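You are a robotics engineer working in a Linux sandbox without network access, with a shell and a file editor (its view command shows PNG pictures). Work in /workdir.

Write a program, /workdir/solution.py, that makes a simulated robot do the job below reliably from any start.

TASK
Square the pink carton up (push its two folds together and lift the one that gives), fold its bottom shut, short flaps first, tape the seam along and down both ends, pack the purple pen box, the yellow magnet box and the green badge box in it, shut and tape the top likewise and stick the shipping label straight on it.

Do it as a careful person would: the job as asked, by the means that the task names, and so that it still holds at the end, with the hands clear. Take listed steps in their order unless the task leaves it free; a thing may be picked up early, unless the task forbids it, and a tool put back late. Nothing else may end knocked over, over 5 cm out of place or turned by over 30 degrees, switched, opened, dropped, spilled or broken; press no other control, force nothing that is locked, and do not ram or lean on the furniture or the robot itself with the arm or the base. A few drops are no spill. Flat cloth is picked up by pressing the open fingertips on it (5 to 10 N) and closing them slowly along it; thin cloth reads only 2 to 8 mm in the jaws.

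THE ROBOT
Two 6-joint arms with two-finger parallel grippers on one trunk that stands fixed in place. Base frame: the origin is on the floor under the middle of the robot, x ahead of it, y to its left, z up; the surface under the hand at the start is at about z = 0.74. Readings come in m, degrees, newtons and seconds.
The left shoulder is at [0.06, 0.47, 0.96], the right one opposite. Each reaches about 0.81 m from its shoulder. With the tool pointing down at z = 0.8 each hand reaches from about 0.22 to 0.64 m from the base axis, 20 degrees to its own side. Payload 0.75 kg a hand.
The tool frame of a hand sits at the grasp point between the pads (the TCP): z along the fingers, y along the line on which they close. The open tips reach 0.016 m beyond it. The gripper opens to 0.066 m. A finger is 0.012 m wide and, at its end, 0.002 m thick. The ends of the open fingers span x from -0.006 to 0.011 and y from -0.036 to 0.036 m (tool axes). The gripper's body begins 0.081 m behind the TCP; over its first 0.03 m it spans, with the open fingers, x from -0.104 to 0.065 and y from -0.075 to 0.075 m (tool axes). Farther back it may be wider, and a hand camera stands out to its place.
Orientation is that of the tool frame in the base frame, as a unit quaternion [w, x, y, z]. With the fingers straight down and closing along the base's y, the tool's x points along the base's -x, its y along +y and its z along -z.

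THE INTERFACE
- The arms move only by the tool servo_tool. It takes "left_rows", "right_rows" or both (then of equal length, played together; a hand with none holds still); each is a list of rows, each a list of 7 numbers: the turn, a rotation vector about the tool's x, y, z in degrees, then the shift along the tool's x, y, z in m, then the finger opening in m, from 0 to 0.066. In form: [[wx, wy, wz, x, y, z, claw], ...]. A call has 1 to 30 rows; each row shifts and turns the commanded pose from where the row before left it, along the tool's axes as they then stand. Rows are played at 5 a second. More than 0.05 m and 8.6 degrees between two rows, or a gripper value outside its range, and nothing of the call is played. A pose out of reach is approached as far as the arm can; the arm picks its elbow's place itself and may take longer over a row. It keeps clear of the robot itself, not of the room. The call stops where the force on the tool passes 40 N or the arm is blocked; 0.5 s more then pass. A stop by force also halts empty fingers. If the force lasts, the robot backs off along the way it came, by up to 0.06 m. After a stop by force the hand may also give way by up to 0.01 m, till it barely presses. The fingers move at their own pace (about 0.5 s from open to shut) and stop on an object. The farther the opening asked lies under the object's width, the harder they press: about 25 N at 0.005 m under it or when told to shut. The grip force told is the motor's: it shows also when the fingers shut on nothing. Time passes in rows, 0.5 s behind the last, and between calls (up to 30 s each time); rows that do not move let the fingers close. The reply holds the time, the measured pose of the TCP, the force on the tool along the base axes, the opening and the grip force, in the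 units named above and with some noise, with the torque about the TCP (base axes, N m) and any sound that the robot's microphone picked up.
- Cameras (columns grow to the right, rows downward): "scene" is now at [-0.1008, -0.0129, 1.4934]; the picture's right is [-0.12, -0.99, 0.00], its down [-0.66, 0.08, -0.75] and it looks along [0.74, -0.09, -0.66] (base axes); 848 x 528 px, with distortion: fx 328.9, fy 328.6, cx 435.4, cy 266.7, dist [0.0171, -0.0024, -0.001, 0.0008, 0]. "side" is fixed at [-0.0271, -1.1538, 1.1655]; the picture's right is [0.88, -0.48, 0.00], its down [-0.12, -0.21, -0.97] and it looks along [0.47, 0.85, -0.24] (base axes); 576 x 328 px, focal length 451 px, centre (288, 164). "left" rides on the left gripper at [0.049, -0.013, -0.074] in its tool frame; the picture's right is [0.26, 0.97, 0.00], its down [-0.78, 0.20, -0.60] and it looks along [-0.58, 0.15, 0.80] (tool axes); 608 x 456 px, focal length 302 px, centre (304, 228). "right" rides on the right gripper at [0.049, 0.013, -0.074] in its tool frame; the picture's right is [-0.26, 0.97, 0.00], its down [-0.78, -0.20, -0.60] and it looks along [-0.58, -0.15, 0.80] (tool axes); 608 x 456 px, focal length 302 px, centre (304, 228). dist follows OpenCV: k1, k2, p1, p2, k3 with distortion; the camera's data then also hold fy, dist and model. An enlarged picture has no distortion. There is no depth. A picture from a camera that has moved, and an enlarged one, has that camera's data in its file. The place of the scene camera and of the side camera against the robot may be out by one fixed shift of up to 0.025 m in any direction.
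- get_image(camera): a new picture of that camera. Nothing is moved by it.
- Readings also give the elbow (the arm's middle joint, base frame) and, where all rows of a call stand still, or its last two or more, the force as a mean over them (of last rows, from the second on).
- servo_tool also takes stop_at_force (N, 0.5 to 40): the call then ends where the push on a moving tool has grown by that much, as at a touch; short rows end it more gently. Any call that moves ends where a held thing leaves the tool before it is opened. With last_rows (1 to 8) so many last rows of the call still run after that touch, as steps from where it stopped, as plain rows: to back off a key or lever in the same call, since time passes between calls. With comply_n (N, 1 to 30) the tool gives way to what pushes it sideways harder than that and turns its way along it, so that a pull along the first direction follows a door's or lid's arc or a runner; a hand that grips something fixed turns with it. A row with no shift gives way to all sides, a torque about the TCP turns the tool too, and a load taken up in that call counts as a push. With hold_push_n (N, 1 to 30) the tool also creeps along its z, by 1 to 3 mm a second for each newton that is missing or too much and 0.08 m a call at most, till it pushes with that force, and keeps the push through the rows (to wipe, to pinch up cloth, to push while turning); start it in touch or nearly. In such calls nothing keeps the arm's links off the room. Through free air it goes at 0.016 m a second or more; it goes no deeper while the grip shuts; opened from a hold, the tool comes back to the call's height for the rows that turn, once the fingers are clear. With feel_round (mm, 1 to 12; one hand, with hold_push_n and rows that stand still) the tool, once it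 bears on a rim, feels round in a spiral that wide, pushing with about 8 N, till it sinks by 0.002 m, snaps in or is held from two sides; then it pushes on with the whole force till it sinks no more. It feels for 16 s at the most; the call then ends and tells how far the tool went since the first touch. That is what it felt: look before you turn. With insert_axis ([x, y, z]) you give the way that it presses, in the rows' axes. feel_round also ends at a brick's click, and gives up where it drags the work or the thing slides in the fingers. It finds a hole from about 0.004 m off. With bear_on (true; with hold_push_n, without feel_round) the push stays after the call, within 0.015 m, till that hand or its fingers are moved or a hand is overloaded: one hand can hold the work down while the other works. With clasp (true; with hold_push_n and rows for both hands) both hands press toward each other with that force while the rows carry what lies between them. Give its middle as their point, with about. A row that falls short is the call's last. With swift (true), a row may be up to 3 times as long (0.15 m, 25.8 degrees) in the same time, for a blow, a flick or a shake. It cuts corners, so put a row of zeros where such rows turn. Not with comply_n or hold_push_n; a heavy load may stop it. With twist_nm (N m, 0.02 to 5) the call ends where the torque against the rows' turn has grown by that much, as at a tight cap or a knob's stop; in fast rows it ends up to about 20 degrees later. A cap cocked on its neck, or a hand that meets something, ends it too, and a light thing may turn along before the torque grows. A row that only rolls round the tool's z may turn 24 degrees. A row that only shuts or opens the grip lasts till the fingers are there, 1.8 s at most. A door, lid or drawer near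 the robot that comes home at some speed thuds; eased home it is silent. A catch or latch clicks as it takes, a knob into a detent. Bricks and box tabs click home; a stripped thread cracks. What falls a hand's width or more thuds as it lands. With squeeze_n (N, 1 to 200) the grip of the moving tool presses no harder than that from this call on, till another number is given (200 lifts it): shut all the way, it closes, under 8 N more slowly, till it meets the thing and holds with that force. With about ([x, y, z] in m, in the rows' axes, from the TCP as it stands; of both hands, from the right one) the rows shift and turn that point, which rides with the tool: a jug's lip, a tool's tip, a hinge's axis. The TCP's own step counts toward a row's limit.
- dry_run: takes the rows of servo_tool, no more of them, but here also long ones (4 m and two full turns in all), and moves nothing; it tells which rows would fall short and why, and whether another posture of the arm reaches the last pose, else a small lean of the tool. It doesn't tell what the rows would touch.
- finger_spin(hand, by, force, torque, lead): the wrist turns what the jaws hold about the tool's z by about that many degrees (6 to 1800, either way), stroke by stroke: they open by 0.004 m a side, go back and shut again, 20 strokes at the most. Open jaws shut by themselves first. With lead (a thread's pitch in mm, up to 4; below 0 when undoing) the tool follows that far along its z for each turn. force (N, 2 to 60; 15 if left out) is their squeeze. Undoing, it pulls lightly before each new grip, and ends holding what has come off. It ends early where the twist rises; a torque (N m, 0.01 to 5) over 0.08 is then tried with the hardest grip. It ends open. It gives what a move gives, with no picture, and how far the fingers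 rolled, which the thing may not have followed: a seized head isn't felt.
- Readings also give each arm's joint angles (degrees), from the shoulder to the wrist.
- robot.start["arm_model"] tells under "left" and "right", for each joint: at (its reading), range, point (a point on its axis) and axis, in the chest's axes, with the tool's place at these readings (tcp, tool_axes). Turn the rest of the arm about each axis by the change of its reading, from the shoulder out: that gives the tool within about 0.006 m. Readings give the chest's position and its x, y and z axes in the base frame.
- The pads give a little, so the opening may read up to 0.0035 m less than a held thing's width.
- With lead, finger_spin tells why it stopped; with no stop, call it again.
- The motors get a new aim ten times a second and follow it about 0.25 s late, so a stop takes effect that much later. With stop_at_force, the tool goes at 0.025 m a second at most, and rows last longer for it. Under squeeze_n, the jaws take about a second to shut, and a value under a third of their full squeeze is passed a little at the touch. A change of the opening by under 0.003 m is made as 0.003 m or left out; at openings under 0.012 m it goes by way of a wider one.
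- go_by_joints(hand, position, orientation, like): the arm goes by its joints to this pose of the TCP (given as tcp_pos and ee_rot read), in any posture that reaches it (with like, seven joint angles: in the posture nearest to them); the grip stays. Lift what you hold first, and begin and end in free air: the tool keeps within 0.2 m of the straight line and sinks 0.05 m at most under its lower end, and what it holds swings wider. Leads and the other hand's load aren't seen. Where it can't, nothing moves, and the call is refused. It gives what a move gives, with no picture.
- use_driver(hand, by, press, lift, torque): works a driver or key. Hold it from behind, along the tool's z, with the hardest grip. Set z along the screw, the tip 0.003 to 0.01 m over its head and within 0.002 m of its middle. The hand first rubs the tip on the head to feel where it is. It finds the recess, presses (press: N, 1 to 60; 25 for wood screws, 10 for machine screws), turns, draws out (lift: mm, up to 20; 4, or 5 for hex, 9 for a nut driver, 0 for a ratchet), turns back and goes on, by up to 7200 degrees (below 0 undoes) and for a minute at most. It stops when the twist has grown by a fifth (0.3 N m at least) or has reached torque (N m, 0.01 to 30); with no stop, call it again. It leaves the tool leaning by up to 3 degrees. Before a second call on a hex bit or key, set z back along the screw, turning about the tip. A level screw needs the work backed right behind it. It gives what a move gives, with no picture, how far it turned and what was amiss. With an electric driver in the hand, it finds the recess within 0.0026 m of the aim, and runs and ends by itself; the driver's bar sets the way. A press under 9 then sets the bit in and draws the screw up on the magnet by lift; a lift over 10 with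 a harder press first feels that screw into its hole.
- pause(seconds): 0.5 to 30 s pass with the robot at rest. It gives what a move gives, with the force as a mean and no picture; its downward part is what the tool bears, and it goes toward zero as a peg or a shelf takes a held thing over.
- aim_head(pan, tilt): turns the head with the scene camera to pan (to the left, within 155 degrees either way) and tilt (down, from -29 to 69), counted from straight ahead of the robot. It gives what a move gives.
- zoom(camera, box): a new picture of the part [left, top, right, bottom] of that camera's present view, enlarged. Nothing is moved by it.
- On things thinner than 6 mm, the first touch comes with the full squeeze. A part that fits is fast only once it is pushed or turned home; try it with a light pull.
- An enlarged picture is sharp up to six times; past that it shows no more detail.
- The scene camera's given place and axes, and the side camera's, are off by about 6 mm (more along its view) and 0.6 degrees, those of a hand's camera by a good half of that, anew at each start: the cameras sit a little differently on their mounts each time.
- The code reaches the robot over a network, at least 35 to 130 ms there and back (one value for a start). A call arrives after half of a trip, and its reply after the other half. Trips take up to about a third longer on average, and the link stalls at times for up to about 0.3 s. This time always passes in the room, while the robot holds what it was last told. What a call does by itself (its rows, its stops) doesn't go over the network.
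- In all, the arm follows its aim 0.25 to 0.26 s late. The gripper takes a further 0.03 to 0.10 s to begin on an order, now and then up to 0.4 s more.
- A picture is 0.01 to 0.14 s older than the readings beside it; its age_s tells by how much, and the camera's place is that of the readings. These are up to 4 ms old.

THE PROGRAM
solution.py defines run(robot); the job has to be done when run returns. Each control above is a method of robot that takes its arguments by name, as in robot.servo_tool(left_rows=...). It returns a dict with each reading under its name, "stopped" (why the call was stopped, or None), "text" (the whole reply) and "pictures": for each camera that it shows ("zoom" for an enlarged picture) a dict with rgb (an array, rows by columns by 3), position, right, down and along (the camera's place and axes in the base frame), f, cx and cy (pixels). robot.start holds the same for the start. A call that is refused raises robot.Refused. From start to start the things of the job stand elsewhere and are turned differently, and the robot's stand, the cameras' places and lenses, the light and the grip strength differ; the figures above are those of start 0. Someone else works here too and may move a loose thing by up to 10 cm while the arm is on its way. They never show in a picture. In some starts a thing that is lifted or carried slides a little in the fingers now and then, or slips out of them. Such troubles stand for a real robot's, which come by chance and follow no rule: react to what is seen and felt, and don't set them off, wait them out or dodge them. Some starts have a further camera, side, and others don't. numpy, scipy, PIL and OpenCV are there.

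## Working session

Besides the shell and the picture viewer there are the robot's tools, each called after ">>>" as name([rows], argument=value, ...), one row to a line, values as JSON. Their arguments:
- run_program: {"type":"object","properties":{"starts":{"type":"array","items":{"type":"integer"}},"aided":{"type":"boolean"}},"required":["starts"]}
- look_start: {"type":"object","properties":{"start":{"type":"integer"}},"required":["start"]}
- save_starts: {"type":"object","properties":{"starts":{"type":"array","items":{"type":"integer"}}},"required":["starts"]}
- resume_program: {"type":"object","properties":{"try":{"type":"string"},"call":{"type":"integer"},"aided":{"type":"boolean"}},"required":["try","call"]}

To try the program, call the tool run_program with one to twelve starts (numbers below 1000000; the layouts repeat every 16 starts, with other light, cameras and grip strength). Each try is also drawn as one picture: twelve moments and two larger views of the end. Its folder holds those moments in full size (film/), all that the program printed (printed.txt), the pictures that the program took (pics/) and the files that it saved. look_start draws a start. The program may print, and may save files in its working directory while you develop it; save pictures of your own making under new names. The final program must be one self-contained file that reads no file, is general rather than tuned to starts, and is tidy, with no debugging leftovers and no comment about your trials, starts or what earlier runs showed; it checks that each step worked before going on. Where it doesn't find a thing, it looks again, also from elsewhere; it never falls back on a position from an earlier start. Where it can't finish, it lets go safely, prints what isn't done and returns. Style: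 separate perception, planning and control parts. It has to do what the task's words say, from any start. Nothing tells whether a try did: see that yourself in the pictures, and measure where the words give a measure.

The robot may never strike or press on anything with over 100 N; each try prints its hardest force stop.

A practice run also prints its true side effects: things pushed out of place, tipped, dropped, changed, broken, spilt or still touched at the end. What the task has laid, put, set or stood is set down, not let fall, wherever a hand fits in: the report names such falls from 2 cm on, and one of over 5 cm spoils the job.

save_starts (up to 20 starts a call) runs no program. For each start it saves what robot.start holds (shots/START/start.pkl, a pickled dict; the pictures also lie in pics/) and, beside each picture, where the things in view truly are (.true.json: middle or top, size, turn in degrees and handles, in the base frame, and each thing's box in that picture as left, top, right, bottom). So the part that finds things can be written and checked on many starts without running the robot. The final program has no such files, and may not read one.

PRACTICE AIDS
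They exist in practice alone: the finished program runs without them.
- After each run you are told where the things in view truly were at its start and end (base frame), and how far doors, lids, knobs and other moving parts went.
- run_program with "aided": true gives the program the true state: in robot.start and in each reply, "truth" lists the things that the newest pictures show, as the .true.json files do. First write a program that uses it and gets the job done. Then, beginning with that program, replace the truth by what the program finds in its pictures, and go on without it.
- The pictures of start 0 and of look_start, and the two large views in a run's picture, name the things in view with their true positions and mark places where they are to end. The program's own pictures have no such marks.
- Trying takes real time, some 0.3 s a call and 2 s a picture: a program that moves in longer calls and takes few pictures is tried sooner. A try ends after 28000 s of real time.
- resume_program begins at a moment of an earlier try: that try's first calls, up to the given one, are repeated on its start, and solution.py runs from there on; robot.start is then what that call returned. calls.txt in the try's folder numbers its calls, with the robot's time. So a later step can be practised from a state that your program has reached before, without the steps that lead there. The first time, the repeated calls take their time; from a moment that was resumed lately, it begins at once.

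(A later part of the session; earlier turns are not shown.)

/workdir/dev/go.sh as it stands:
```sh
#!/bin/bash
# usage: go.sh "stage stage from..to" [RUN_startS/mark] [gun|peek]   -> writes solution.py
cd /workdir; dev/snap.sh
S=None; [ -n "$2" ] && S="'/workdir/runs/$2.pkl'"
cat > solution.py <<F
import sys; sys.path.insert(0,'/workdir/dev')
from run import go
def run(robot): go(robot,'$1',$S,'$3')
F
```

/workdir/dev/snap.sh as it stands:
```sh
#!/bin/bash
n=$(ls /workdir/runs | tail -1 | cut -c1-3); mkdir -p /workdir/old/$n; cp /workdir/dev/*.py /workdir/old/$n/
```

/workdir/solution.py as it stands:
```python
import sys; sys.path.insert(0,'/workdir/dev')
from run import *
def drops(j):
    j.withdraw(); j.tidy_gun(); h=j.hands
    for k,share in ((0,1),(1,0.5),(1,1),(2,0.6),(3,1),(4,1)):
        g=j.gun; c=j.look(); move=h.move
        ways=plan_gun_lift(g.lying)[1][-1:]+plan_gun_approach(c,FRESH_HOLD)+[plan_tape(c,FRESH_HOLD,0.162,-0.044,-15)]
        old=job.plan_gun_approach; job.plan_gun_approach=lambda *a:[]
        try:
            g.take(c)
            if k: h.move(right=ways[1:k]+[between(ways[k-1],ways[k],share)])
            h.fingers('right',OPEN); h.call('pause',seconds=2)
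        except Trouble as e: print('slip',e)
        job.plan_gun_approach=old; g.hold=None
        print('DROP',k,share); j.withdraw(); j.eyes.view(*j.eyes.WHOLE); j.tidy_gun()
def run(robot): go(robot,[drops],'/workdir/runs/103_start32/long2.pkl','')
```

```bash
cd /workdir; sed -n 1,350p dev/job.py
```

```text
from vision import *

# ------------------------------------------------------- control of the job

HOME = {hand: Way(np.array([0.33, 0.47 * s, 1.09]), leaning(X, 12), OPEN, np.zeros(3)) for hand, s in HANDS.items()}


def see(*tags): pass  # dev
def part(plans, first, last=None):
    return {hand: ways[first:last] for hand, ways in plans.items()}


class Hands(Arms):
    """The moves that every step uses."""

    def enter(self, **plans):
        """Bring hands through free air to the first of their ways, in the posture that suits them all."""
        ways = {hand: in_a_row(plan) for hand, plan in plans.items()}
        for hand, w in ways.items():
            posture, room = best_posture(hand, w)
            if room < 5: print('   room', hand, round(room))  # dev
            require(posture is not None, f'the {hand} arm does not reach its work')
            self.jump(hand, w[0].p, w[0].R, posture)
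        self.move(**{hand: w[0] for hand, w in ways.items()})
        self.settle(*ways)

    def home(self, *hands):
        for hand in hands:
            self[hand].contact, self[hand].load = Z * TIP, []
            self.jump(hand, HOME[hand].p, HOME[hand].R, [0, 0, 90, 0, 70, 0])

    def bear(self, *hands):
        """Shift the hands' ways along their push to where they meet the work, so that the push is as planned."""
        arms = [self[hand] for hand in hands]
        before = arms[0].way.p
        for _ in range(3):
            past = np.clip(np.mean([arm.miss @ unit(arm.way.push) for arm in arms]), -0.012, 0.012)
            print('   bear', hands, round(past * 1000))  # dev
            if abs(past) < 0.002:
                break
            self.move(**{arm.hand: Way(arm.way.p + unit(arm.way.push) * past) for arm in arms}, speed=0.05)
        return arms[0].way.p - before

    def withdraw(self, hand, wider=0.016):
        """From wherever it is: let go, draw back and up, and go home."""
        arm = self[hand]
        arm.contact, arm.load = Z * TIP, []
        for back in (0.04, 0.02, 0):
            try:
                arm.replan()
                if arm.p[2] < 1.05:
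                    self.fingers(hand, min(OPEN, arm.gap + wider))
                    self.move(**{hand: plan_retreat(hand, arm.q, back)}, speed=0.1)
                return self.home(hand)
            except Trouble as trouble:
                print(f'While the {hand} hand drew back: {trouble}')


class TapeGun:
    """Takes the tape gun in the right hand, runs it over the carton and lays it back."""

    POSTURE = [-11, 10, 105, -170, -60, -10]

    def __init__(self, hands, eyes):
        self.hands, self.eyes, self.arm = hands, eyes, hands['right']
        self.place = self.look(*Eyes.WHOLE)
        self.hold = self.track = None
        self.taken = False

    def look(self, *where):
        roller, self.axes = self.eyes.find('tape gun', find_lying_gun, *(where or (self.place.at(-0.13, 0.03), 0.15)))
        self.lying = Place(roller, heading(self.axes[:, 0]))
        return self.lying

    def is_in_place(self):
        """Where someone else has shifted the gun, that is its place from then on."""
        lying, on_plate = self.look(), self.axes[2, 2] > 0
        if on_plate and not self.taken and not lying.near(self.place, 0.035, 15) and lying.near(self.place, 0.15, 45):
            self.place = lying
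        self.taken = not (on_plate and lying.near(self.place, 0.035, 15))
        return not self.taken

    def fetch(self, carton):
        """Bring a gun that has fallen back toward its place; held lightly, it hangs and can be laid on its plate."""
        hands = self.hands
        down, carry, lay = plan = choose_gun_fetch(self.lying.middle, self.axes, self.place, carton)
        hands.fingers('right', OPEN)
        hands.enter(right=plan)
        hands.move(right=down[1])
        hands.settle('right')
        hands.move(right=down[2], speed=0.05)
        hands.fingers('right', SHUT, 12)
        see('gun fetched', 'right')  # dev
        require(self.arm.gap > 0.012, 'the fingers have missed the tape gun')
        hands.move(right=carry, speed=0.1)
        see('gun hangs', 'right')  # dev
        hands.fingers('right', SHUT)
        hands.move(right=lay, speed=0.08)
        see('gun laid', 'right')  # dev
        hands.withdraw('right', OPEN)

    @property
    def held(self):
        return self.hold is not None and 0.015 < self.arm.gap < 0.03

    def take(self, carton):
        require(self.is_in_place(), 'the tape gun is out of its place')
        hands, lying = self.hands, self.lying
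        down, up = plan_gun_lift(lying)
        hands.jump('right', down[0].p, down[0].R, self.POSTURE)
        require(self.look().near(lying, 0.008, 3), 'the tape gun has moved')
        hands.move(right=down[:2])
        hands.settle('right')
        hands.move(right=down[2], speed=0.05)
        hands.fingers('right', SHUT)
        see('gun gripped', 'right')  # dev
        self.hold, self.track, self.taken = FRESH_HOLD, carton, True
        require(self.held, 'the fingers have missed the tape gun')
        hands.move(right=up[:-1], speed=0.1, turn=25, rest=0)
        self.arm.contact, self.arm.load = self.hold.roller, [(self.hold.roller + self.hold.axes @ GUN_MASS, -Z * GUN_WEIGHT)]
        hands.move(right=up[-1:] + plan_gun_approach(carton, self.hold))

    def sight(self):
        """See how the gun sits in the fingers."""
        arm = self.arm
        view = self.eyes.view(arm.p - Z * 0.06, 0.16)
        self.hold = find_held_gun(view, self.track, self.hold, arm.p, arm.R, arm.way.push) or self.hold
        arm.contact = self.hold.roller

    def roll(self, *stances, **how):
        """Take the gun through stances along its track; gives what was heard."""
        self.hands.sounds = ''
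        self.hands.move(right=[plan_tape(self.track, self.hold, *stance) for stance in stances], **{'speed': 0.035, **how})
        see('gun rolled', self, stances[-1])  # dev
        return self.hands.sounds

    def takes(self, *stances, **how):
        """Whether the tape is heard to unroll on the way."""
        heard = self.roll(*stances, **how)
        require('snap' not in heard, 'the tape has torn')
        return 'rip' in heard

    def shift_track(self, by):
        self.track = self.track._replace(middle=self.track.middle + by)

    def up_far_end(self):
        """Begin the strip low on the far end, and take it up and round the edge; it tears if it spans far."""
        self.shift_track(self.track.u * (0 if self.track.middle[2] > UPRIGHT else 0.005) - self.track.a * 0.005)
        for _ in range(4):
            self.roll((0.162, -0.044, -15), speed=0.08)
            self.sight()
            self.roll((0.162, -0.044, -15))
            self.hands.settle('right')
            if 'rip' in self.roll((0.136, -0.046, -15, -3.3), (0.136, -0.044, -15, -3.5), (0.136, -0.015, -14, -3.7, -1.5), speed=0.03):
                break
            self.roll((0.162, -0.02, -15))
            self.shift_track(-self.track.u * 0.007)
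        else:
            raise Trouble('the tape does not take on the far end')
        self.takes((0.136, -0.003, -13, -3.7, -1.5), (0.136, 0.012, -10, -2.5, -1.5), (0.134, 0.03, -5, -1, -0.5), speed=0.03)
        self.shift_track(self.track.a * 0.005)
        for _ in range(3):
            taken = self.land(0.106)
            if self.arm.miss[2] > -0.01:
                return taken or self.land_again(0.106)
            self.shift_track(-self.track.u * 0.01)
        raise Trouble('the roller does not find the top')

    def land(self, u, aside=0.0, force=6):
        """Lift the roller, aim it and set it on the seam; steered under load, the gun would swing in the fingers."""
        tilt = top_tilt(u)
        taken = self.takes((u + 0.008, 0.028, tilt - 6, -0.5, 0, aside))
        self.sight()
        return self.takes((u + 0.006, 0.028, tilt - 5, -0.5, 0, aside), (u, 0.014, tilt - 2, -0.5, 1, aside),
                          (u, 0.012, tilt, -0.5, force, aside), speed=0.03) or taken

    def land_again(self, u):
        self.shift_track(self.track.a * next((aside for aside in (0, -0.01, 0.01, 0) if self.land(u, aside, 8)), 0))

    def along_top(self, *stops):
        for u in stops:
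            self.shift_track(self.hands.bear('right'))
            if not self.takes((u, 0.012, top_tilt(u), 0, 6)):
                self.land_again(u)

    def down_near_end(self):
        """Feel for the near edge, roll down the end and tip the blade onto the tape."""
        self.shift_track(self.hands.bear('right'))
        for u in np.arange(-0.11, -0.2, -0.012).round(3).tolist():
            self.roll((u, 0.012, 55, 0, 6))
            if self.arm.miss[2] < -0.006:
                break
        else:
            raise Trouble('the roller does not find the near edge')
        self.shift_track(self.track.u * (u + 0.127))
        self.roll((-0.137, -0.032, 56))
        self.hands.move(left=Way(push=self.hands['left'].way.push - self.track.u * 2.5))
        for _ in range(6):
            if 'rip' in self.roll((-0.136, -0.032, 56, 3, 1), rest=2):
                break
            self.shift_track(unit(self.arm.way.push) * 0.005)
        else:
            raise Trouble('the tape does not take on the near end')
        self.roll((-0.136, -0.05, 58, 4.2, 1.5), speed=0.03)
        require(any('snap' in self.roll((-0.136, -0.049, tilt, 3), turn=12) for tilt in (48, 43, 38, 33, 28)), 'the blade does not cut')

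    def put_back(self):
        """From anywhere on its track; the left hand leaves the carton once the gun is clear of it."""
        hands = self.hands
        down, up = plan_gun_lift(self.place._replace(middle=self.place.at(-GUN_CREEP)))
        if self.arm.load:
            clear, back = plan_gun_return(self.track, self.hold, self.arm.tip)
            hands.move(right=clear, speed=0.08)
            hands.withdraw('left')
            hands.move(right=back + up[-1:])
            hands.move(right=up[-2], speed=0.05)
            self.arm.contact, self.arm.load = Z * TIP, []
            hands.move(right=up[-3::-1], speed=0.1, turn=25, rest=0)
        hands.move(right=down[2]._replace(grip=SHUT, push=-Z * 2), speed=0.1, turn=25)
        see('gun laid', 'right')  # dev
        self.hold = None
        hands.fingers('right', 0.05)
        hands.move(right=down[1::-1], speed=0.1)
        hands.home('right')


class Job:
    """The steps of the job. Each looks at how things stand, acts, and looks again."""

    def __init__(self, robot):
        self.hands = Hands(robot)
        self.eyes = Eyes(self.hands)

    def steps(self):
        return [('look round', self.survey), ('make room', self.clear_table), ('square the carton up', self.stand_up),
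                ('shut and tape its bottom', self.seal), ('turn it over', self.turn_over),
                *((f'pack the {name} box', partial(self.pack, name)) for name in BOXES),
                ('shut and tape its top', self.seal), ('stick the label on', self.stick_label), ('put the tape gun back', self.tidy_gun)]

    def achieve(self, check, act, trouble, tries=4):
        """Act till the check finds that it has worked."""
        for _ in range(tries):
            if check():
                return
            try:
                act()
            except Trouble as setback:
                print(f'Setback: {setback}')
                see('setback')  # dev
                self.withdraw()
        require(check(), trouble)

    def withdraw(self):
        for hand in ('right', 'left'):
            self.hands.withdraw(hand)

    # ---- getting ready

    def survey(self):
        eyes = self.eyes
        self.hands.home(*HANDS)
        eyes.balance()
        self.achieve(lambda: eyes.correction.any(), self.calibrate, 'the fingertips are not to be seen', 2)
        self.front = max(0.4, eyes.find("table's edge", find_table_edge) + 0.095)
        self.label = eyes.find('label', find_fed_label)
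        self.gun = TapeGun(self.hands, eyes)
        print('   front', self.front, 'label', self.label, 'gun', self.gun.place)  # dev

    def calibrate(self):
        """Show the fingertips to the head's camera, and learn how the camera and the joints truly stand."""
        hands, sightings = self.hands, []
        for hand in HANDS:
            hands.fingers(hand, SHUT)
            for way in plan_showing(hand, self.eyes.overview['position']):
                hands.jump(hand, way.p, way.R, best_posture(hand, [way])[0])
                sightings += self.eyes.sighting(hand)
            hands.home(hand)
        found = calibration(sightings)
        require(found is not None, 'the sightings of the fingertips do not agree')
        self.eyes.correction, offsets = found
        for hand, offset in offsets.items():
            hands[hand].offset = offset
            hands[hand].read(hands[hand].reading)
            hands[hand].replan()
        print('   calibration', len(sightings), self.eyes.correction, offsets)  # dev

    def obstacles(self, name):
        feeder = Place(self.label.at(0.012), self.label.yaw, (0.145, 0.12))
        return [box for other, box in self.boxes.items() if other != name] + [feeder]

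    def pick(self, name, pitch, others, then=()):
        """Take a box in the left hand; gives the box's frame, and the hand's pitch and roll on it."""
        hands = self.hands
        box, pitch, roll = choose_box_grip(self.boxes[name], others, pitch)
        hands.enter(left=[plan_box_grip(box, pitch, roll, above, OPEN) for above in (0.09, 0, 0.09)] + list(then))
        hands.move(left=plan_box_grip(box, pitch, roll, 0.06))
        hands.settle('left')
        seen = self.eyes.find(f'{name} box', lambda view: find_box(view, name), box.middle, 0.16)
        print('   box', name, box, 'again', np.round((seen.middle - box.middle) * 1000), round(wrap(seen.yaw - box.yaw, 90)), pitch, roll)  # dev
        require(seen.near(box, 0.012, 10, 90), f'the {name} box has moved')
        hands.move(left=plan_box_grip(box, pitch, roll, -0.002), speed=0.07)
        hands.fingers('left', SHUT, 12)
        see('box gripped', 'left')  # dev
        require(hands['left'].gap > box.size[1] - 0.008, f'the fingers have missed the {name} box')
        return box, pitch, roll

    def set_down(self, spot, pitch, roll, height):
        """Lift the box in the left hand to a height, and put it on the table."""
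        hands = self.hands
        hands.shift('left', Z * (spot.middle[2] + height - hands['left'].tip[2]))
        hands.move(left=[plan_box_grip(spot, pitch, roll, above) for above in (height, 0.012)], turn=60)
        hands.move(left=plan_box_grip(spot, pitch, roll, -0.003), speed=0.04)
        hands.fingers('left', OPEN)
        hands.shift('left', Z * 0.09)
        hands.home('left')

    def clear_table(self):
        """Move the boxes out of the left hand's way."""
        def in_the_way():
            return [name for name, box in self.boxes.items() if outline(box)[:, 1].min() < 0.21]

        def is_clear():
            self.boxes = self.eyes.boxes(BOXES)
            return not in_the_way()

        def park():
            name = max(in_the_way(), key=lambda name: self.boxes[name].middle[1])
            box, pitch, roll = self.pick(name, 0, self.obstacles(name))
            self.set_down(plan_parking(box, self.obstacles(name)), pitch, roll, 0.055)

        self.achieve(is_clear, park, 'the boxes are in the way', 9)

    # ---- squaring up

    def drag(self, flat, goal):
        hands, plans = self.hands, {hand: plan_drag(flat, goal, hand) for hand in HANDS}
        hands.enter(**plans)
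        hands.move(**part(plans, 1, 3))
        hands.move(**part(plans, 3, -2), speed=0.06, turn=15)
        hands.move(**part(plans, -2))
        hands.home(*HANDS)

    def pop(self, flat):
        """Push the two folds together, the right one upward, and rock the fingers till that fold gives."""
        hands, u = self.hands, flat.u
        fold = flat.at(-(LENGTH + CARD) / 2, 0, 0.004)
        span = u * (LENGTH + WIDTH + CARD) + Z * 0.005

        def beside(off, above, left_push=(0, 0, 0), right_push=(0, 0, 0)):
            return {'left': plan_fold(flat, 'left', fold - u * off + Z * above, 10, left_push),
```

```bash
cd /workdir; sed -n 351,700p dev/job.py; cat dev/run.py dev/log.sh
```

```text
                    'right': plan_fold(flat, 'right', fold + span + u * off + Z * above, 10, right_push)}

        def press(tilt, force, more):
            hands.move(left=plan_fold(flat, 'left', fold, 23.6 + tilt + more, u * force - Z * 5),
                       right=plan_fold(flat, 'right', fold + rot(flat.a, -tilt) @ span, 17.4 - tilt + more, rot(flat.a, -tilt) @ u * -force),
                       speed=0.06, turn=15)
            see('pressed', flat, (tilt, force, more))  # dev
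            return np.linalg.norm(hands['right'].tip - hands['left'].tip)

        hands.enter(left=[plan_fold(flat, 'left', fold - u * 0.02 + Z * z, lean) for z, lean in ((0.09, 20), (0, 10), (0, 47))],
                    right=[beside(0.02, z)['right'] for z in (0.09, 0)])
        hands.move(**beside(0.018, 0.015))
        hands.settle(*HANDS)
        hands.move(**beside(0.018, 0, -Z * 3, -Z), speed=0.05)
        hands.move(**beside(0, 0, u * 6 - Z * 3, -u * 6), speed=0.04)
        shut = press(10, 6, -12)
        rocking = [(force, more * sign) for force, sign in ((9, 1), (10.5, -1), (12, 1)) for more in range(-9, 10, 3)]
        require(any(press(12, force, more) < shut - 0.011 for force, more in rocking), 'the fold does not give')

    def take_corner(self, flat, angle):
        """Put the hands to a tube that is partly open."""
        fold = flat.at(-(LENGTH + CARD) / 2, 0, 0.004)
        left, right = plan_fold(flat, 'left', fold, 38), plan_corner(flat, fold, angle, np.zeros(3))
        plans = {hand: [lifted(way, Z * above - flat.u * HANDS[hand] * 0.025) for above in (0.09, 0)]
                 for hand, way in (('left', left), ('right', right))}
        self.hands.enter(**plans)
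        self.hands.move(**part(plans, 1), speed=0.08)
        self.hands.move(left=left, right=right, speed=0.04)

    def open_out(self, flat, first):
        """Lift the fold till the tube is square, and on beyond, so that it springs back no further than square."""
        hands, u = self.hands, flat.u
        fold, slide = flat.at(-(LENGTH + CARD) / 2, 0, 0.004), np.clip(flat.middle[1] + 0.17, 0, 0.08)
        for angle in (angle for angle in (45, 60, 75, 92) if angle > first):
            share = min(1, (angle - first) / (80 - first))
            hands.move(left=plan_fold(flat, 'left', fold + u * slide * share, 38 + 9 * share, u * 5 - Z * 1.5),
                       right=plan_corner(flat, fold + u * slide * share, angle, -u * 3 - Z * angle / 30), speed=0.08, rest=0)
        fold = fold + u * ((hands['left'].tip - fold) @ u)
        hands.move(right=plan_corner(flat, fold, 94, -u * 2 - Z * 7), speed=0.06)
        see('square', 'left', 'right')  # dev
        hands.move(left=[lifted(hands['left'].way, by) for by in (-u * 0.04, -u * 0.12 + Z * 0.2)])
        hands.move(right=plan_corner(flat, fold, 106, -u - Z * 9), speed=0.05)
        hands.move(right=[plan_corner(flat, fold + u * 0.01, angle, -Z * 8) for angle in (120, 130, 138)], speed=0.06)
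        see('overbent', 'right')  # dev
        hands.call('pause', seconds=4)
        hands.move(right=[lifted(plan_corner(flat, fold, angle, 0), (u + Z) * off)
                          for angle, off in ((130, 0.01), (115, 0.02), (100, 0.03), (85, 0.05))], speed=0.1)
        hands.home(*HANDS)

    def square(self):
        goal = Place(np.array([self.front, -0.11, TABLE]), -90)

        def is_square():
            _, self.tube, self.opening = self.eyes.find('carton', find_tube)
            print('   tube', self.tube, self.opening)  # dev
            return self.opening > 72

        def push_and_lift():
            self.clear_table()
            flat = Place(np.r_[self.tube.at(-WIDTH / 2 * cosd(self.opening))[:2], TABLE], self.tube.yaw)
            if self.opening < 12 and not flat.near(goal, 0.018, 5):
                return self.drag(flat, goal)
            for hand in HANDS:
                self.hands[hand].contact = fold_contact(hand)
            if self.opening < 12:
                self.pop(flat)
            else:
                self.take_corner(flat, self.opening)
            self.open_out(flat, max(25, self.opening))

        self.achieve(is_square, push_and_lift, 'the carton does not stay square', 10)

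    def stand_up(self):
        """Square the carton, and stand it on its top flaps."""
        hands, goal = self.hands, self.side_place(ON_FLAPS)
        self.carton, self.flaps = None, {'left': 0, 'right': 0, 'near': 0, 'far': 0}

        def stands():
            self.carton = self.carton and self.eyes.find('carton', lambda view: find_standing(view, goal, self.flaps))
            return bool(self.carton)

        def swing():
            self.square()
            ways = plan_stand_up(self.tube, goal)
            hands.enter(left=ways)
            hands.move(left=ways[1])
            hands.settle('left')
            hands.move(left=ways[2], speed=0.08)
            hands.fingers('left', SHUT, 15)
            see('flap pinched', 'left')  # dev
            require(hands['left'].gap > 0.0015, 'the fingers have missed the flap')
            self.carton = goal
            hands.move(left=ways[3:8], speed=0.1, turn=30)
            hands.move(left=ways[8], speed=0.03)
            see('stood', 'left')  # dev
            hands.fingers('left', 0.04)
            hands.move(left=ways[9:], speed=0.1)
            hands.home('left')

        self.achieve(stands, swing, 'the carton does not stand')

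    # ---- shutting and taping

    def look(self, **flaps):
        """Find the carton and its flaps, which are thought to stand at the given angles."""
        self.carton, self.flaps = self.eyes.carton(self.carton, {**self.flaps, **flaps})
        return self.carton

    def side_place(self, height):
        return Place(np.array([self.front + 0.01, -0.055, height]), -72)

    def bring(self, goal, spread=False):
        """Draw the carton to goal by its long flaps and, if asked, bend them outward; by its walls where they lean in."""
        hands, spreading = self.hands, [spread]

        def carry():
            plans = {hand: plan_carry(self.carton, goal, hand, float(np.clip(-self.flaps[hand], -10, 35)), spreading[0]) for hand in HANDS}
            take, draw, bend, leave = ({hand: plans[hand][k] for hand in HANDS} for k in range(4))
            hands.enter(**plans)
            hands.move(**take, speed=0.08)
            hands.move(**{hand: Way(grip=SHUT) for hand in HANDS}, rest=5, options={'squeeze_n': 12})
            see('flaps pinched', 'left', 'right')  # dev
            require(all(hands[hand].gap > 0.0015 for hand in HANDS), 'the fingers have missed a flap')
            hands.move(**draw, speed=0.08, turn=25)
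            self.carton = goal
            hands.move(**{hand: Way(grip=0.03) for hand in HANDS}, options={'squeeze_n': 200})
            if spreading[0]:
                hands.move(**bend, speed=0.06, rest=8)
                self.flaps.update(left=-15, right=-15)
                spreading[0] = False
            hands.move(**leave, speed=0.08)
            hands.home(*HANDS)

        def slide():
            plans = {hand: plan_slide(self.carton, goal, hand) for hand in HANDS}
            hands.enter(**plans)
            hands.move(**part(plans, 1, 2))
            hands.move(**part(plans, 2, -2), speed=0.05, turn=20)
            self.carton = goal
            hands.move(**part(plans, -2), speed=0.1)
            hands.home(*HANDS)

        self.achieve(lambda: self.look().near(goal, 0.02, 7) and not spreading[0], lambda: slide() if self.long_flaps_in() else carry(),
                     'the carton cannot be drawn into place')

    def long_flaps_in(self):
        return max(self.flaps['left'], self.flaps['right']) > 25

    def shut_short_flaps(self):
        """Fold both well past shut and hold them there, so that they spring back no further than shut."""
        hands, empty = self.hands, self.carton.middle[2] > UPRIGHT
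        self.bring(self.side_place(self.carton.middle[2]), empty or max(self.flaps['left'], self.flaps['right']) > -4)
        ways = {'left': plan_short_flap(self.carton, 'left', 148 if empty else 138), 'right': plan_short_flap(self.carton, 'right', 148)}
        hands.enter(**{hand: [lifted(w[0], Z * 0.04)] + w for hand, w in ways.items()})
        hands.move(**ways, speed=0.06, turn=30)
        see('short flaps', 'left', 'right')  # dev
        hands.call('pause', seconds=25)
        hands.move(**{hand: [lifted(w[5], Z * 0.005), lifted(w[4], Z * 0.02), lifted(w[4], Z * 0.11)] for hand, w in ways.items()}, speed=0.08)
        hands.home(*HANDS)
        self.look(near=85, far=85)
        require(min(self.flaps['near'], self.flaps['far']) > 55, 'a short flap has stayed open')

    def shut_long_flaps(self):
        """One after the other; in the end the left hand holds both down."""
        hands, carton, empty = self.hands, self.carton, self.carton.middle[2] > UPRIGHT
        plans = {'left': plan_back_stop(carton) if empty else plan_wedge(carton), 'right': plan_first_flap(carton)}
        hands.enter(right=plans['right'], left=plans['left'] + ([] if empty else plan_climb(carton)) + plan_second_flap(carton) + plan_straddle(carton))
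        hands.move(**part(plans, 1, 3), speed=0.06)
        hands.move(**part(plans, 3), speed=0.06)
        see('first flap', 'left', 'right')  # dev
        require(np.linalg.norm(hands['right'].miss) < 0.025, 'the right flap has jammed')
        carton, held = self.look(right=90), hands['right'].way
        hands.move(left=plans['left'][1] if empty else plan_climb(carton))
        hands.move(left=plan_second_flap(carton), right=[held._replace(push=held.push + carton.a * brace) for brace in (0, 1.5, 3.5, 2, 0)], speed=0.05)
        see('second flap', 'left', 'right')  # dev
        require(np.linalg.norm(hands['left'].miss) < 0.025, 'the left flap has jammed')
        hands.call('pause', seconds=5)
        straddle = plan_straddle(self.look(left=90))
        hands.move(left=straddle[:-2], speed=0.1)
        hands.settle('left')
        hands.move(left=straddle[-2:], speed=0.05)
        hands.move(right=[lifted(held, Z * 0.01), lifted(held, Z * 0.1 - carton.a * 0.06)])
        hands.home('right')
        see('straddle', 'left')  # dev
        self.look()
        require(min(self.flaps['left'], self.flaps['right']) > 65, 'a long flap has sprung open')

    def tape(self):
        hands, gun, carton = self.hands, self.gun, self.carton
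        try:
            gun.take(carton)
            gun.up_far_end()
            gun.along_top(0.068, 0.03)
            beside = plan_side_hold(carton)
            hands.move(left=beside[:-1], speed=0.12)
            hands.move(left=beside[-1], speed=0.05)
            gun.along_top(-0.01, -0.05, -0.09)
            gun.down_near_end()
        finally:
            if gun.held:
                gun.put_back()

    def tidy_gun(self):
        self.achieve(self.gun.is_in_place, lambda: self.gun.fetch(self.look()), 'the tape gun cannot be brought to its place', 6)

    def seal(self):
        """Shut the flaps that point up, the short ones first, and tape the seam."""
        def is_sealed():
            carton = self.look()
            if min(self.flaps['left'], self.flaps['right']) < 75:
                return False
            view = self.eyes.view(carton.middle, 0.18)
            print('   seam', seam_is_taped(view, carton))  # dev
            return seam_is_taped(view, carton) and end_is_taped(view, carton, -1) and end_is_taped(from_behind(carton), carton, 1)

        def from_behind(carton):
            self.hands.enter(right=plan_far_look(carton))
            view = self.eyes.hand_view('right')
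            self.hands.home('right')
            return view

        def shut_and_tape():
            self.tidy_gun()
            if not self.long_flaps_in():
                self.shut_short_flaps()
                see('mark', 'short')  # dev
            self.bring(Place(np.array([self.front, -0.105, self.carton.middle[2]]), -23))
            see('mark', 'work')  # dev
            self.shut_long_flaps()
            see('mark', 'long')  # dev
            self.tape()

        self.achieve(is_sealed, shut_and_tape, 'the seam is not taped', 5)

    # ---- packing and labelling

    def turn_over(self):
        hands, goal = self.hands, Place(np.array([self.front - 0.015, 0, UPRIGHT]), -20)

        def clasp_and_turn():
            self.tidy_gun()
            self.clear_table()
            carton = self.look()
            plans = {hand: plan_turn_over(carton, goal, hand) for hand in HANDS}
            hands.enter(**plans)
            hands.move(**part(plans, 1, 2))
            hands.settle(*HANDS)
            hands.move(**part(plans, 2, 3), speed=0.04)
            hands.bear(*HANDS)
            see('clasped', 'left', 'right')  # dev
            hands.move(**part(plans, 3, -3), speed=0.08, turn=30)
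            hands.move(**part(plans, -3, -2), speed=0.03)
            see('turned', 'left', 'right')  # dev
            hands.move(**part(plans, -2), speed=0.1)
            hands.home(*HANDS)

        self.achieve(lambda: not self.eyes.find('carton', shows_taped_top), clasp_and_turn, 'the carton cannot be turned over', 3)
        self.carton, self.flaps = goal, dict.fromkeys(self.flaps, 0)
        self.bring(goal._replace(middle=goal.middle + Y * 0.015), True)

    def pack(self, name):
        hands = self.hands

        def is_packed():
            carton = self.look()
            self.boxes[name] = self.eyes.find(f'{name} box', lambda view: find_packed(view, carton, name))
            return self.boxes[name] is True

        def put_in():
            carton, size = self.carton, self.boxes[name].size
            ways = [plan_packing(carton, name, size, above) for above in (0.21, 0.11, 0.07, 0.02)]
            box, pitch, roll = self.pick(name, PACKING[name][2], self.obstacles(name) + [carton], ways)
            width = hands['left'].gap
            try:
                hands.move(left=[plan_box_grip(box, pitch, roll, 0.21)] + ways[:2], turn=50)
                hands.settle('left')
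                hands.move(left=ways[2:] + [plan_packing(carton, name, size, -0.002, 1.5)], speed=0.06)
                see('box in', 'left')  # dev
                require(hands['left'].miss[2] < 0.012, f'the {name} box does not go down')
            except Trouble:
                if hands['left'].gap > width - 0.008:
                    self.set_down(box, pitch, roll, 0.21)
                raise
            hands.fingers('left', min(OPEN, width + 0.014))
            hands.move(left=ways[::-1], speed=0.1)
            hands.home('left')

        self.achieve(is_packed, put_in, f'the {name} box is not in the carton', 6)
        del self.boxes[name]

    def stick_label(self):
        hands = self.hands

        def is_stuck():
            top = self.look().middle[2] + LID
            view = self.eyes.view(self.carton.middle, 0.18)
            self.stuck = find_label(view, view.masks['pink'], top)
            print('   label on carton', self.stuck, self.carton)  # dev
            return self.stuck is not None

        def press(spot, *us):
            for u in us:
                hands.move(right=[plan_smoothing(spot, u, *step) for step in ((0.018,), (0, 6), (0, 6))], speed=0.06)
                if u != 0:
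                    hands.move(right=plan_smoothing(spot, u, 0.018), rest=0)

        def peel_and_lay():
            label = self.eyes.find('label', find_fed_label, self.label.at(0.012), 0.13)
            (take, peel), lay, spot = plan_peeling(label), plan_laying(self.carton), label_spot(self.carton)
            hands.enter(left=take + peel + lay)
            hands.move(left=take[1])
            hands.settle('left')
            hands.move(left=take[2], speed=0.04)
            hands.fingers('left', SHUT)
            see('label pinched', 'left')  # dev
            hands.move(left=peel, speed=0.05)
            require(find_fed_label(self.eyes.view(label.at(0.012), 0.13)) is None, 'the label has stayed on its feeder')
            hands.move(left=lay[:2])
            hands.settle('left')
            see('label over', 'left')  # dev
            hands.move(left=lay[2:5], speed=0.03)
            hands.enter(right=[plan_smoothing(spot, 0.04, 0.08), plan_smoothing(spot, -0.04, 0)])
            press(spot, 0.04, 0)
            hands.move(left=lay[5], rest=3)
            hands.move(left=lay[6], speed=0.04)
            hands.move(left=lay[7])
            hands.home('left')
            hands.move(right=plan_smoothing(spot, 0, 0.018), rest=0)
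            press(spot, -0.04)
            hands.move(right=plan_smoothing(spot, -0.04, 0.1))
            hands.home('right')

        self.achieve(is_stuck, peel_and_lay, 'the label is not on the carton', 3)
        require(abs(wrap(self.stuck.yaw - self.carton.yaw, 180)) < 6, 'the label is askew')


def run(robot):
    job = Job(robot)
    steps = job.steps()
    for k, (_, step) in enumerate(steps):
        try:
            step()
        except Trouble as trouble:
            job.withdraw()
            print(f'Stopped: {trouble}. Not done: ' + '; '.join(name for name, _ in steps[k:]) + '.')
            return
    print('The carton is packed, taped and labelled.')
"""Development runner: logs, marks for resuming, truth beside the program's own findings."""
import contextlib, pickle, time, traceback, types
import job, vision, core, cart, gunx, geo
from job import *
np.set_printoptions(precision=3,suppress=True,linewidth=220,legacy='1.25')
mm=lambda v:np.round(np.asarray(v)*1000).astype(int)
S=types.SimpleNamespace(n=0,t=0,tr={},seen={},j=None,more='',names=[],pic=0)
_call=core.Arms.call
def call(s,name,**kw):
    robot=s.robot; box={}
    class Spy:
        Refused=robot.Refused
        def __getattr__(_,n):
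            def f(**k):
                S.n+=1; box['r']=r=getattr(robot,n)(**k); return r
            return f
    s.robot=Spy()
    try: return _call(s,name,**kw)
    finally:
        s.robot=robot; r=box.get('r')
        if r is not None:
            S.t=r.get('t',S.t)
            if 'truth' in r: S.tr={t['name']:t for t in r['truth']}; S.seen.update(S.tr)
            if r.get('stopped'): print('   STOP call',S.n,str(r['stopped'])[:150])
            odd=[l[:160] for l in r['text'].split('\n') if name in('servo_tool','go_by_joints','pause') and not l.startswith(('left_','right_','chest','head','t:','left joints','right joints','stops so far','stopped'))]
            if odd: print('   NOTE',' '.join(odd).replace('heard: ',''))
            if (name=='zoom' or kw.get('camera') in HANDS) and S.j is not None and hasattr(S.j.eyes,'white') and S.j.eyes.correction.any():
                pickle.dump(dict(pic=list(r['pictures'].values())[0],truth=S.tr,white=S.j.eyes.white,cam=S.j.eyes.correction,arms={h:(a.p,a.R,a.q,a.gap) for h,a in s.arm.items()}),open(f'v{S.n:03d}.pkl','wb'))
        else: print('   REFUSED',name)
core.Arms.call=call
def truth_line(tag):
    try:
        c,R,th=cart.pose(S.tr)
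        print('     true',tag,mm(c),'hd %.0f'%heading(R[:,0]),'e',np.round(R[:,2],2),'th %.0f'%th,' '.join(''.join(w[0] for w in n.split()[2:4])+':%.0f'%t['now'] for n,t in sorted(S.tr.items()) if n.endswith('flap') and abs(t['now'])>2))
    except Exception as e: pass
_carton=Eyes.carton
def carton(s,guess,flaps):
    print('   call',S.n+1,end=''); out=_carton(s,guess,flaps); truth_line(''); return out
Eyes.carton=carton
def show(tag,hands):
    for h in hands:
        a=S.j.hands[h]; print(f'   {tag:14s}{h[0].upper()}',mm(a.tip),'miss',mm(a.miss),'F',np.round(a.force).astype(int),'gap %.1f'%(a.gap*1000),'call',S.n)
def mark(name):
    S.names.append(name); name+=str(S.names.count(name)) if S.names.count(name)>1 else ''
    j=S.j; robot=j.hands.robot; j.hands.robot=None
    pickle.dump(dict(job=j,n=S.n,names=S.names,seen=S.seen),open(name+'.pkl','wb')); j.hands.robot=robot; print('MARK',name,'call',S.n,'t %.0f'%S.t)
class B:
    tr=property(lambda s:S.tr); pos=lambda s,h:S.j.hands[h].p; ori=lambda s,h:S.j.hands[h].R
def see(tag,*a):
    j=S.j
    if tag=='mark': return mark(a[0])
    if tag=='setback':
        j.eyes.view(*j.eyes.WHOLE) if hasattr(j.eyes,'white') else 0; return truth_line('setback call %d'%S.n)
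    if tag=='pressed':
        l,r=j.hands['left'],j.hands['right']; return print('   pressed',a[1],'d',mm(np.linalg.norm(l.tip-r.tip)))
    if tag=='gun rolled':
        g,st=a; r=g.arm; c=j.carton; Bm=np.array([c.u,c.a,Z])
        print('   roll',str(st).replace(' ',''),'miss',mm(Bm@r.miss),'track',mm(Bm@(g.track.middle-c.middle)),'F',np.round(Bm@r.force).astype(int),'gap %.0f'%(r.gap*1000),'call',S.n,end=' ')
        if 'gun' in S.more:
            j.eyes.view(r.tip+Z*0.05,0.17)
            try:
                cc,R,th=cart.pose(S.tr); P,tl,ro=gunx.truegun(B(),-c.u); print('true',mm(Bm@(P-cc-Z*LID)),'tilt %.0f roll %.0f'%(tl,ro),'mv',mm(Bm@(cc-c.middle))[:2],end='')
            except Exception as e: pass
        return print()
    show(tag,a)
    if 'peek' in S.more: j.eyes.view(j.hands[a[0]].tip,0.2); truth_line(tag)
job.see=see
ALL='survey clear_table stand_up seal turn_over purple yellow green seal2 stick_label tidy_gun'.split()
def go(robot,stages,state=None,more=''):
    S.more=more
    with open('log.txt','w',buffering=1) as f, contextlib.redirect_stdout(f): go2(robot,stages,state)
    L=open('log.txt').read().split('\n'); print('\n'.join([l[:130] for l in L if any(w in l for w in ('Setback','TROUBLE','CRASH','thud','WARN'))][-7:]+[l for l in L if 'MARK' in l][-1:]))
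def go2(robot,stages,state):
    S.tr={t['name']:t for t in robot.start.get('truth',[])}; S.seen=dict(S.tr); S.n=0; S.names=[]
    if state:
        d=pickle.load(open(state,'rb')); S.j=j=d['job']; j.hands.robot=robot; getattr(j,'gun',j).__dict__.setdefault('taken',False); S.n,S.names,S.seen=d['n'],d['names'],d['seen']
    else: S.j=j=Job(robot)
    steps=dict(zip(ALL,(s for _,s in j.steps())))
    if isinstance(stages,str):
        out=[]
        for w in stages.split():
            if '..' in w: a,z=w.split('..'); out+=ALL[ALL.index(a) if a else 0:ALL.index(z)+1 if z else None]
            else: out.append(w)
        stages=out
    for st in stages:
        name=st if isinstance(st,str) else st.__name__
        try: (steps.get(st) or getattr(j,st))() if isinstance(st,str) else st(j)
        except Trouble as e: print('TROUBLE',name,e); j.withdraw(); return
        except Exception as e: print('CRASH',repr(e),[(f.name,f.lineno) for f in traceback.extract_tb(e.__traceback__)][-3:]); return
        mark(name.rstrip('2'))
#!/bin/bash
# usage: log.sh RUN_startS [from-regex] [to-regex] ; GV=exclude regex
f=/workdir/runs/${1:-$(ls -t /workdir/runs | head -1)}/log.txt
if [ -n "$2" ]; then sed -n "/$2/,/${3:-zzzz}/p" $f; else cat $f; fi | grep -v "${GV:-room}" | sed "s/NOTE \['heard: //; s/'\]//" | cut -c1-${W:-140}
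```

```bash
cd /workdir; dev/go.sh ".."; cat solution.py
```

```text
import sys; sys.path.insert(0,'/workdir/dev')
from run import go
def run(robot): go(robot,'..',None,'')
```

>>> run_program(starts=[33,36], aided=true)

```text
start 33: the program ran to its end; ended at 595 s after 315 calls; force stops 2, the hardest at 48 N; side effects: none; picture: runs/108_start33/film.png
truly, at the start (base frame, m): pink carton middle [0.478, -0.124, 0.742], turned -86.0 degrees; purple pen box middle [0.491, 0.112, 0.755], turned 60.0 degrees; pink carton inside top [0.434, -0.128, 0.828], turned -86.0 degrees; yellow magnet box middle [0.359, 0.086, 0.756], turned -30.0 degrees; green badge box middle [0.531, 0.241, 0.758], turned -95.0 degrees; shipping label middle [0.6, 0.12, 0.815], turned -90.0 degrees; pink carton back bottom flap middle [0.397, -0.301, 0.752], turned to 0.0 degrees (shut 90.0, open 0.0); pink carton front bottom flap middle [0.384, -0.131, 0.742], turned to 0.0 degrees (shut 90.0, open 0.0); pink carton left bottom flap middle [0.386, -0.096, 0.749], turned to 0.0 degrees (shut 90.0, open 0.0); pink carton right bottom flap middle [0.404, -0.336, 0.745], turned to -0.0 degrees (shut 90.0, open 0.0); pink carton back wall middle [0.491, -0.294, 0.752], turned to 178.0 degrees (shut 90.0, open 0.0); pink carton left wall middle [0.475, -0.089, 0.749], turned to 2.0 degrees (shut 90.0, open 0.0); pink carton right wall middle [0.494, -0.329, 0.745], turned to 2.0 degrees (shut 90.0, open 0.0); pink carton back top flap middle [0.585, -0.286, 0.752], turned to 0.0 degrees (shut 90.0, open 0.0); pink carton front top flap middle [0.572, -0.117, 0.742], turned to 0.0 degrees (shut 90.0, open 0.0); pink carton left top flap middle [0.565, -0.082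, 0.749], turned to 0.0 degrees (shut 90.0, open 0.0)
truly, at the end (base frame, m): pink carton middle [0.301, -0.098, 0.792], turned 156.0 degrees; purple pen box middle [0.497, 0.373, 0.755], turned 165.0 degrees; pink carton inside top [0.336, -0.018, 0.748], turned 156.0 degrees; yellow magnet box middle [0.426, 0.293, 0.756], turned -15.0 degrees; green badge box middle [0.531, 0.241, 0.758], turned -95.0 degrees; shipping label middle [0.6, 0.12, 0.815], turned -90.0 degrees; teal tape gun middle [0.486, -0.515, 0.769], turned 13.0 degrees; pink carton front top flap middle [0.309, -0.08, 0.882], turned to 27.0 degrees (shut 90.0, open 0.0)
truly, parts that move: pink carton back bottom flap turns from 90 (shut) to 0 (open) degrees: 0 at the start, -42.2 to 90.5 on the way, 90.2 at the end; pink carton front bottom flap turns from 90 (shut) to 0 (open) degrees: 0 at the start, -37.1 to 90.3 on the way, 90.1 at the end; pink carton left bottom flap turns from 90 (shut) to 0 (open) degrees: 0 at the start, 0 to 142.4 on the way, 89.9 at the end; pink carton right bottom flap turns from 90 (shut) to 0 (open) degrees: -0 at the start, -0 to 158.8 on the way, 90.1 at the end; pink carton back wall turns from 90 (shut) to 0 (open) degrees: 178 at the start, 45 to 178 on the way, 91.4 at the end; pink carton left wall turns from 90 (shut) to 0 (open) degrees: 2 at the start, 2 to 135 on the way, 88.6 at the end; pink carton right wall turns from 90 (shut) to 0 (open) degrees: 2 at the start, 2 to 135 on the way, 88.6 at the end; pink carton back top flap turns from 90 (shut) to 0 (open) degrees: 0 at the start, 0 to 14.2 on the way, 4.2 at the end
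/workdir/dev/cart.py:17: UserWarning: Optimal rotation is not uniquely or poorly defined for the given sets of vectors.
  R=Rot.align_vectors(B-B.mean(0),A-A.mean(0))[0].as_matrix(); c=B.mean(0)-R@A.mean(0)
Setback: stopped in row 3 (right hand): the force on the tool passed its limit at 48 N (the readings are from after the stop); the
Setback: stopped in row 6 (right hand): the force on the tool passed its limit at 40 N (the readings are from after the stop); the
TROUBLE turn_over the carton cannot be turned over
MARK seal call 249 t 460

start 36: the program ran to its end; ended at 595 s after 319 calls; force stops 1, the hardest at 42 N; side effects: none; picture: runs/108_start36/film.png
truly, at the start (base frame, m): pink carton middle [0.41, -0.113, 0.742], turned -78.0 degrees; purple pen box middle [0.503, 0.227, 0.755], turned -177.0 degrees; pink carton inside top [0.366, -0.122, 0.828], turned -78.0 degrees; yellow magnet box middle [0.338, 0.079, 0.756], turned 107.0 degrees; green badge box middle [0.449, 0.088, 0.758], turned -108.0 degrees; shipping label middle [0.609, 0.097, 0.815], turned -92.0 degrees; pink carton front bottom flap middle [0.318, -0.132, 0.742], turned to 0.0 degrees (shut 90.0, open 0.0); pink carton back bottom flap middle [0.352, -0.298, 0.752], turned to 0.0 degrees (shut 90.0, open 0.0); pink carton left bottom flap middle [0.315, -0.097, 0.749], turned to 0.0 degrees (shut 90.0, open 0.0); pink carton back wall middle [0.444, -0.279, 0.752], turned to 178.0 degrees (shut 90.0, open 0.0); pink carton left wall middle [0.403, -0.078, 0.749], turned to 2.0 degrees (shut 90.0, open 0.0); pink carton right bottom flap middle [0.363, -0.332, 0.745], turned to -0.0 degrees (shut 90.0, open 0.0); pink carton right wall middle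 [0.451, -0.314, 0.745], turned to 2.0 degrees (shut 90.0, open 0.0); pink carton front top flap middle [0.502, -0.094, 0.742], turned to 0.0 degrees (shut 90.0, open 0.0); pink carton left top flap middle [0.491, -0.06, 0.749], turned to 0.0 degrees (shut 90.0, open 0.0); pink carton back top flap middle [0.536, -0.26, 0.752], turned to 0.0 degrees (shut 90.0, open 0.0)
truly, at the end (base frame, m): pink carton middle [0.332, -0.086, 0.792], turned 156.0 degrees; purple pen box middle [0.506, 0.27, 0.755], turned 164.0 degrees; pink carton inside top [0.366, -0.007, 0.748], turned 156.0 degrees; yellow magnet box middle [0.386, 0.396, 0.756], turned 165.0 degrees; green badge box middle [0.501, 0.372, 0.758], turned -15.0 degrees; shipping label middle [0.609, 0.097, 0.815], turned -92.0 degrees; teal tape gun middle [0.49, -0.514, 0.769], turned 10.0 degrees; pink carton front top flap middle [0.332, -0.085, 0.886], turned to 1.4 degrees (shut 90.0, open 0.0)
truly, parts that move: pink carton front bottom flap turns from 90 (shut) to 0 (open) degrees: 0 at the start, -39.2 to 90.3 on the way, 90.1 at the end; pink carton back bottom flap turns from 90 (shut) to 0 (open) degrees: 0 at the start, -42.7 to 90.4 on the way, 90.2 at the end; pink carton left bottom flap turns from 90 (shut) to 0 (open) degrees: 0 at the start, 0 to 147.7 on the way, 89.9 at the end; pink carton back wall turns from 90 (shut) to 0 (open) degrees: 178 at the start, 45 to 178 on the way, 92.2 at the end; pink carton left wall turns from 90 (shut) to 0 (open) degrees: 2 at the start, 2 to 135 on the way, 87.8 at the end; pink carton right bottom flap turns from 90 (shut) to 0 (open) degrees: -0 at the start, -0 to 158.6 on the way, 91.9 at the end; pink carton right wall turns from 90 (shut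) to 0 (open) degrees: 2 at the start, 2 to 135 on the way, 87.8 at the end; pink carton front top flap turns from 90 (shut) to 0 (open) degrees: 0 at the start, 0 to 9.7 on the way, 1.4 at the end
Setback: stopped in row 16 (right hand): the force on the tool passed its limit at 42 N (the readings are from after the stop); th
TROUBLE turn_over the carton cannot be turned over
MARK seal call 261 t 471
```

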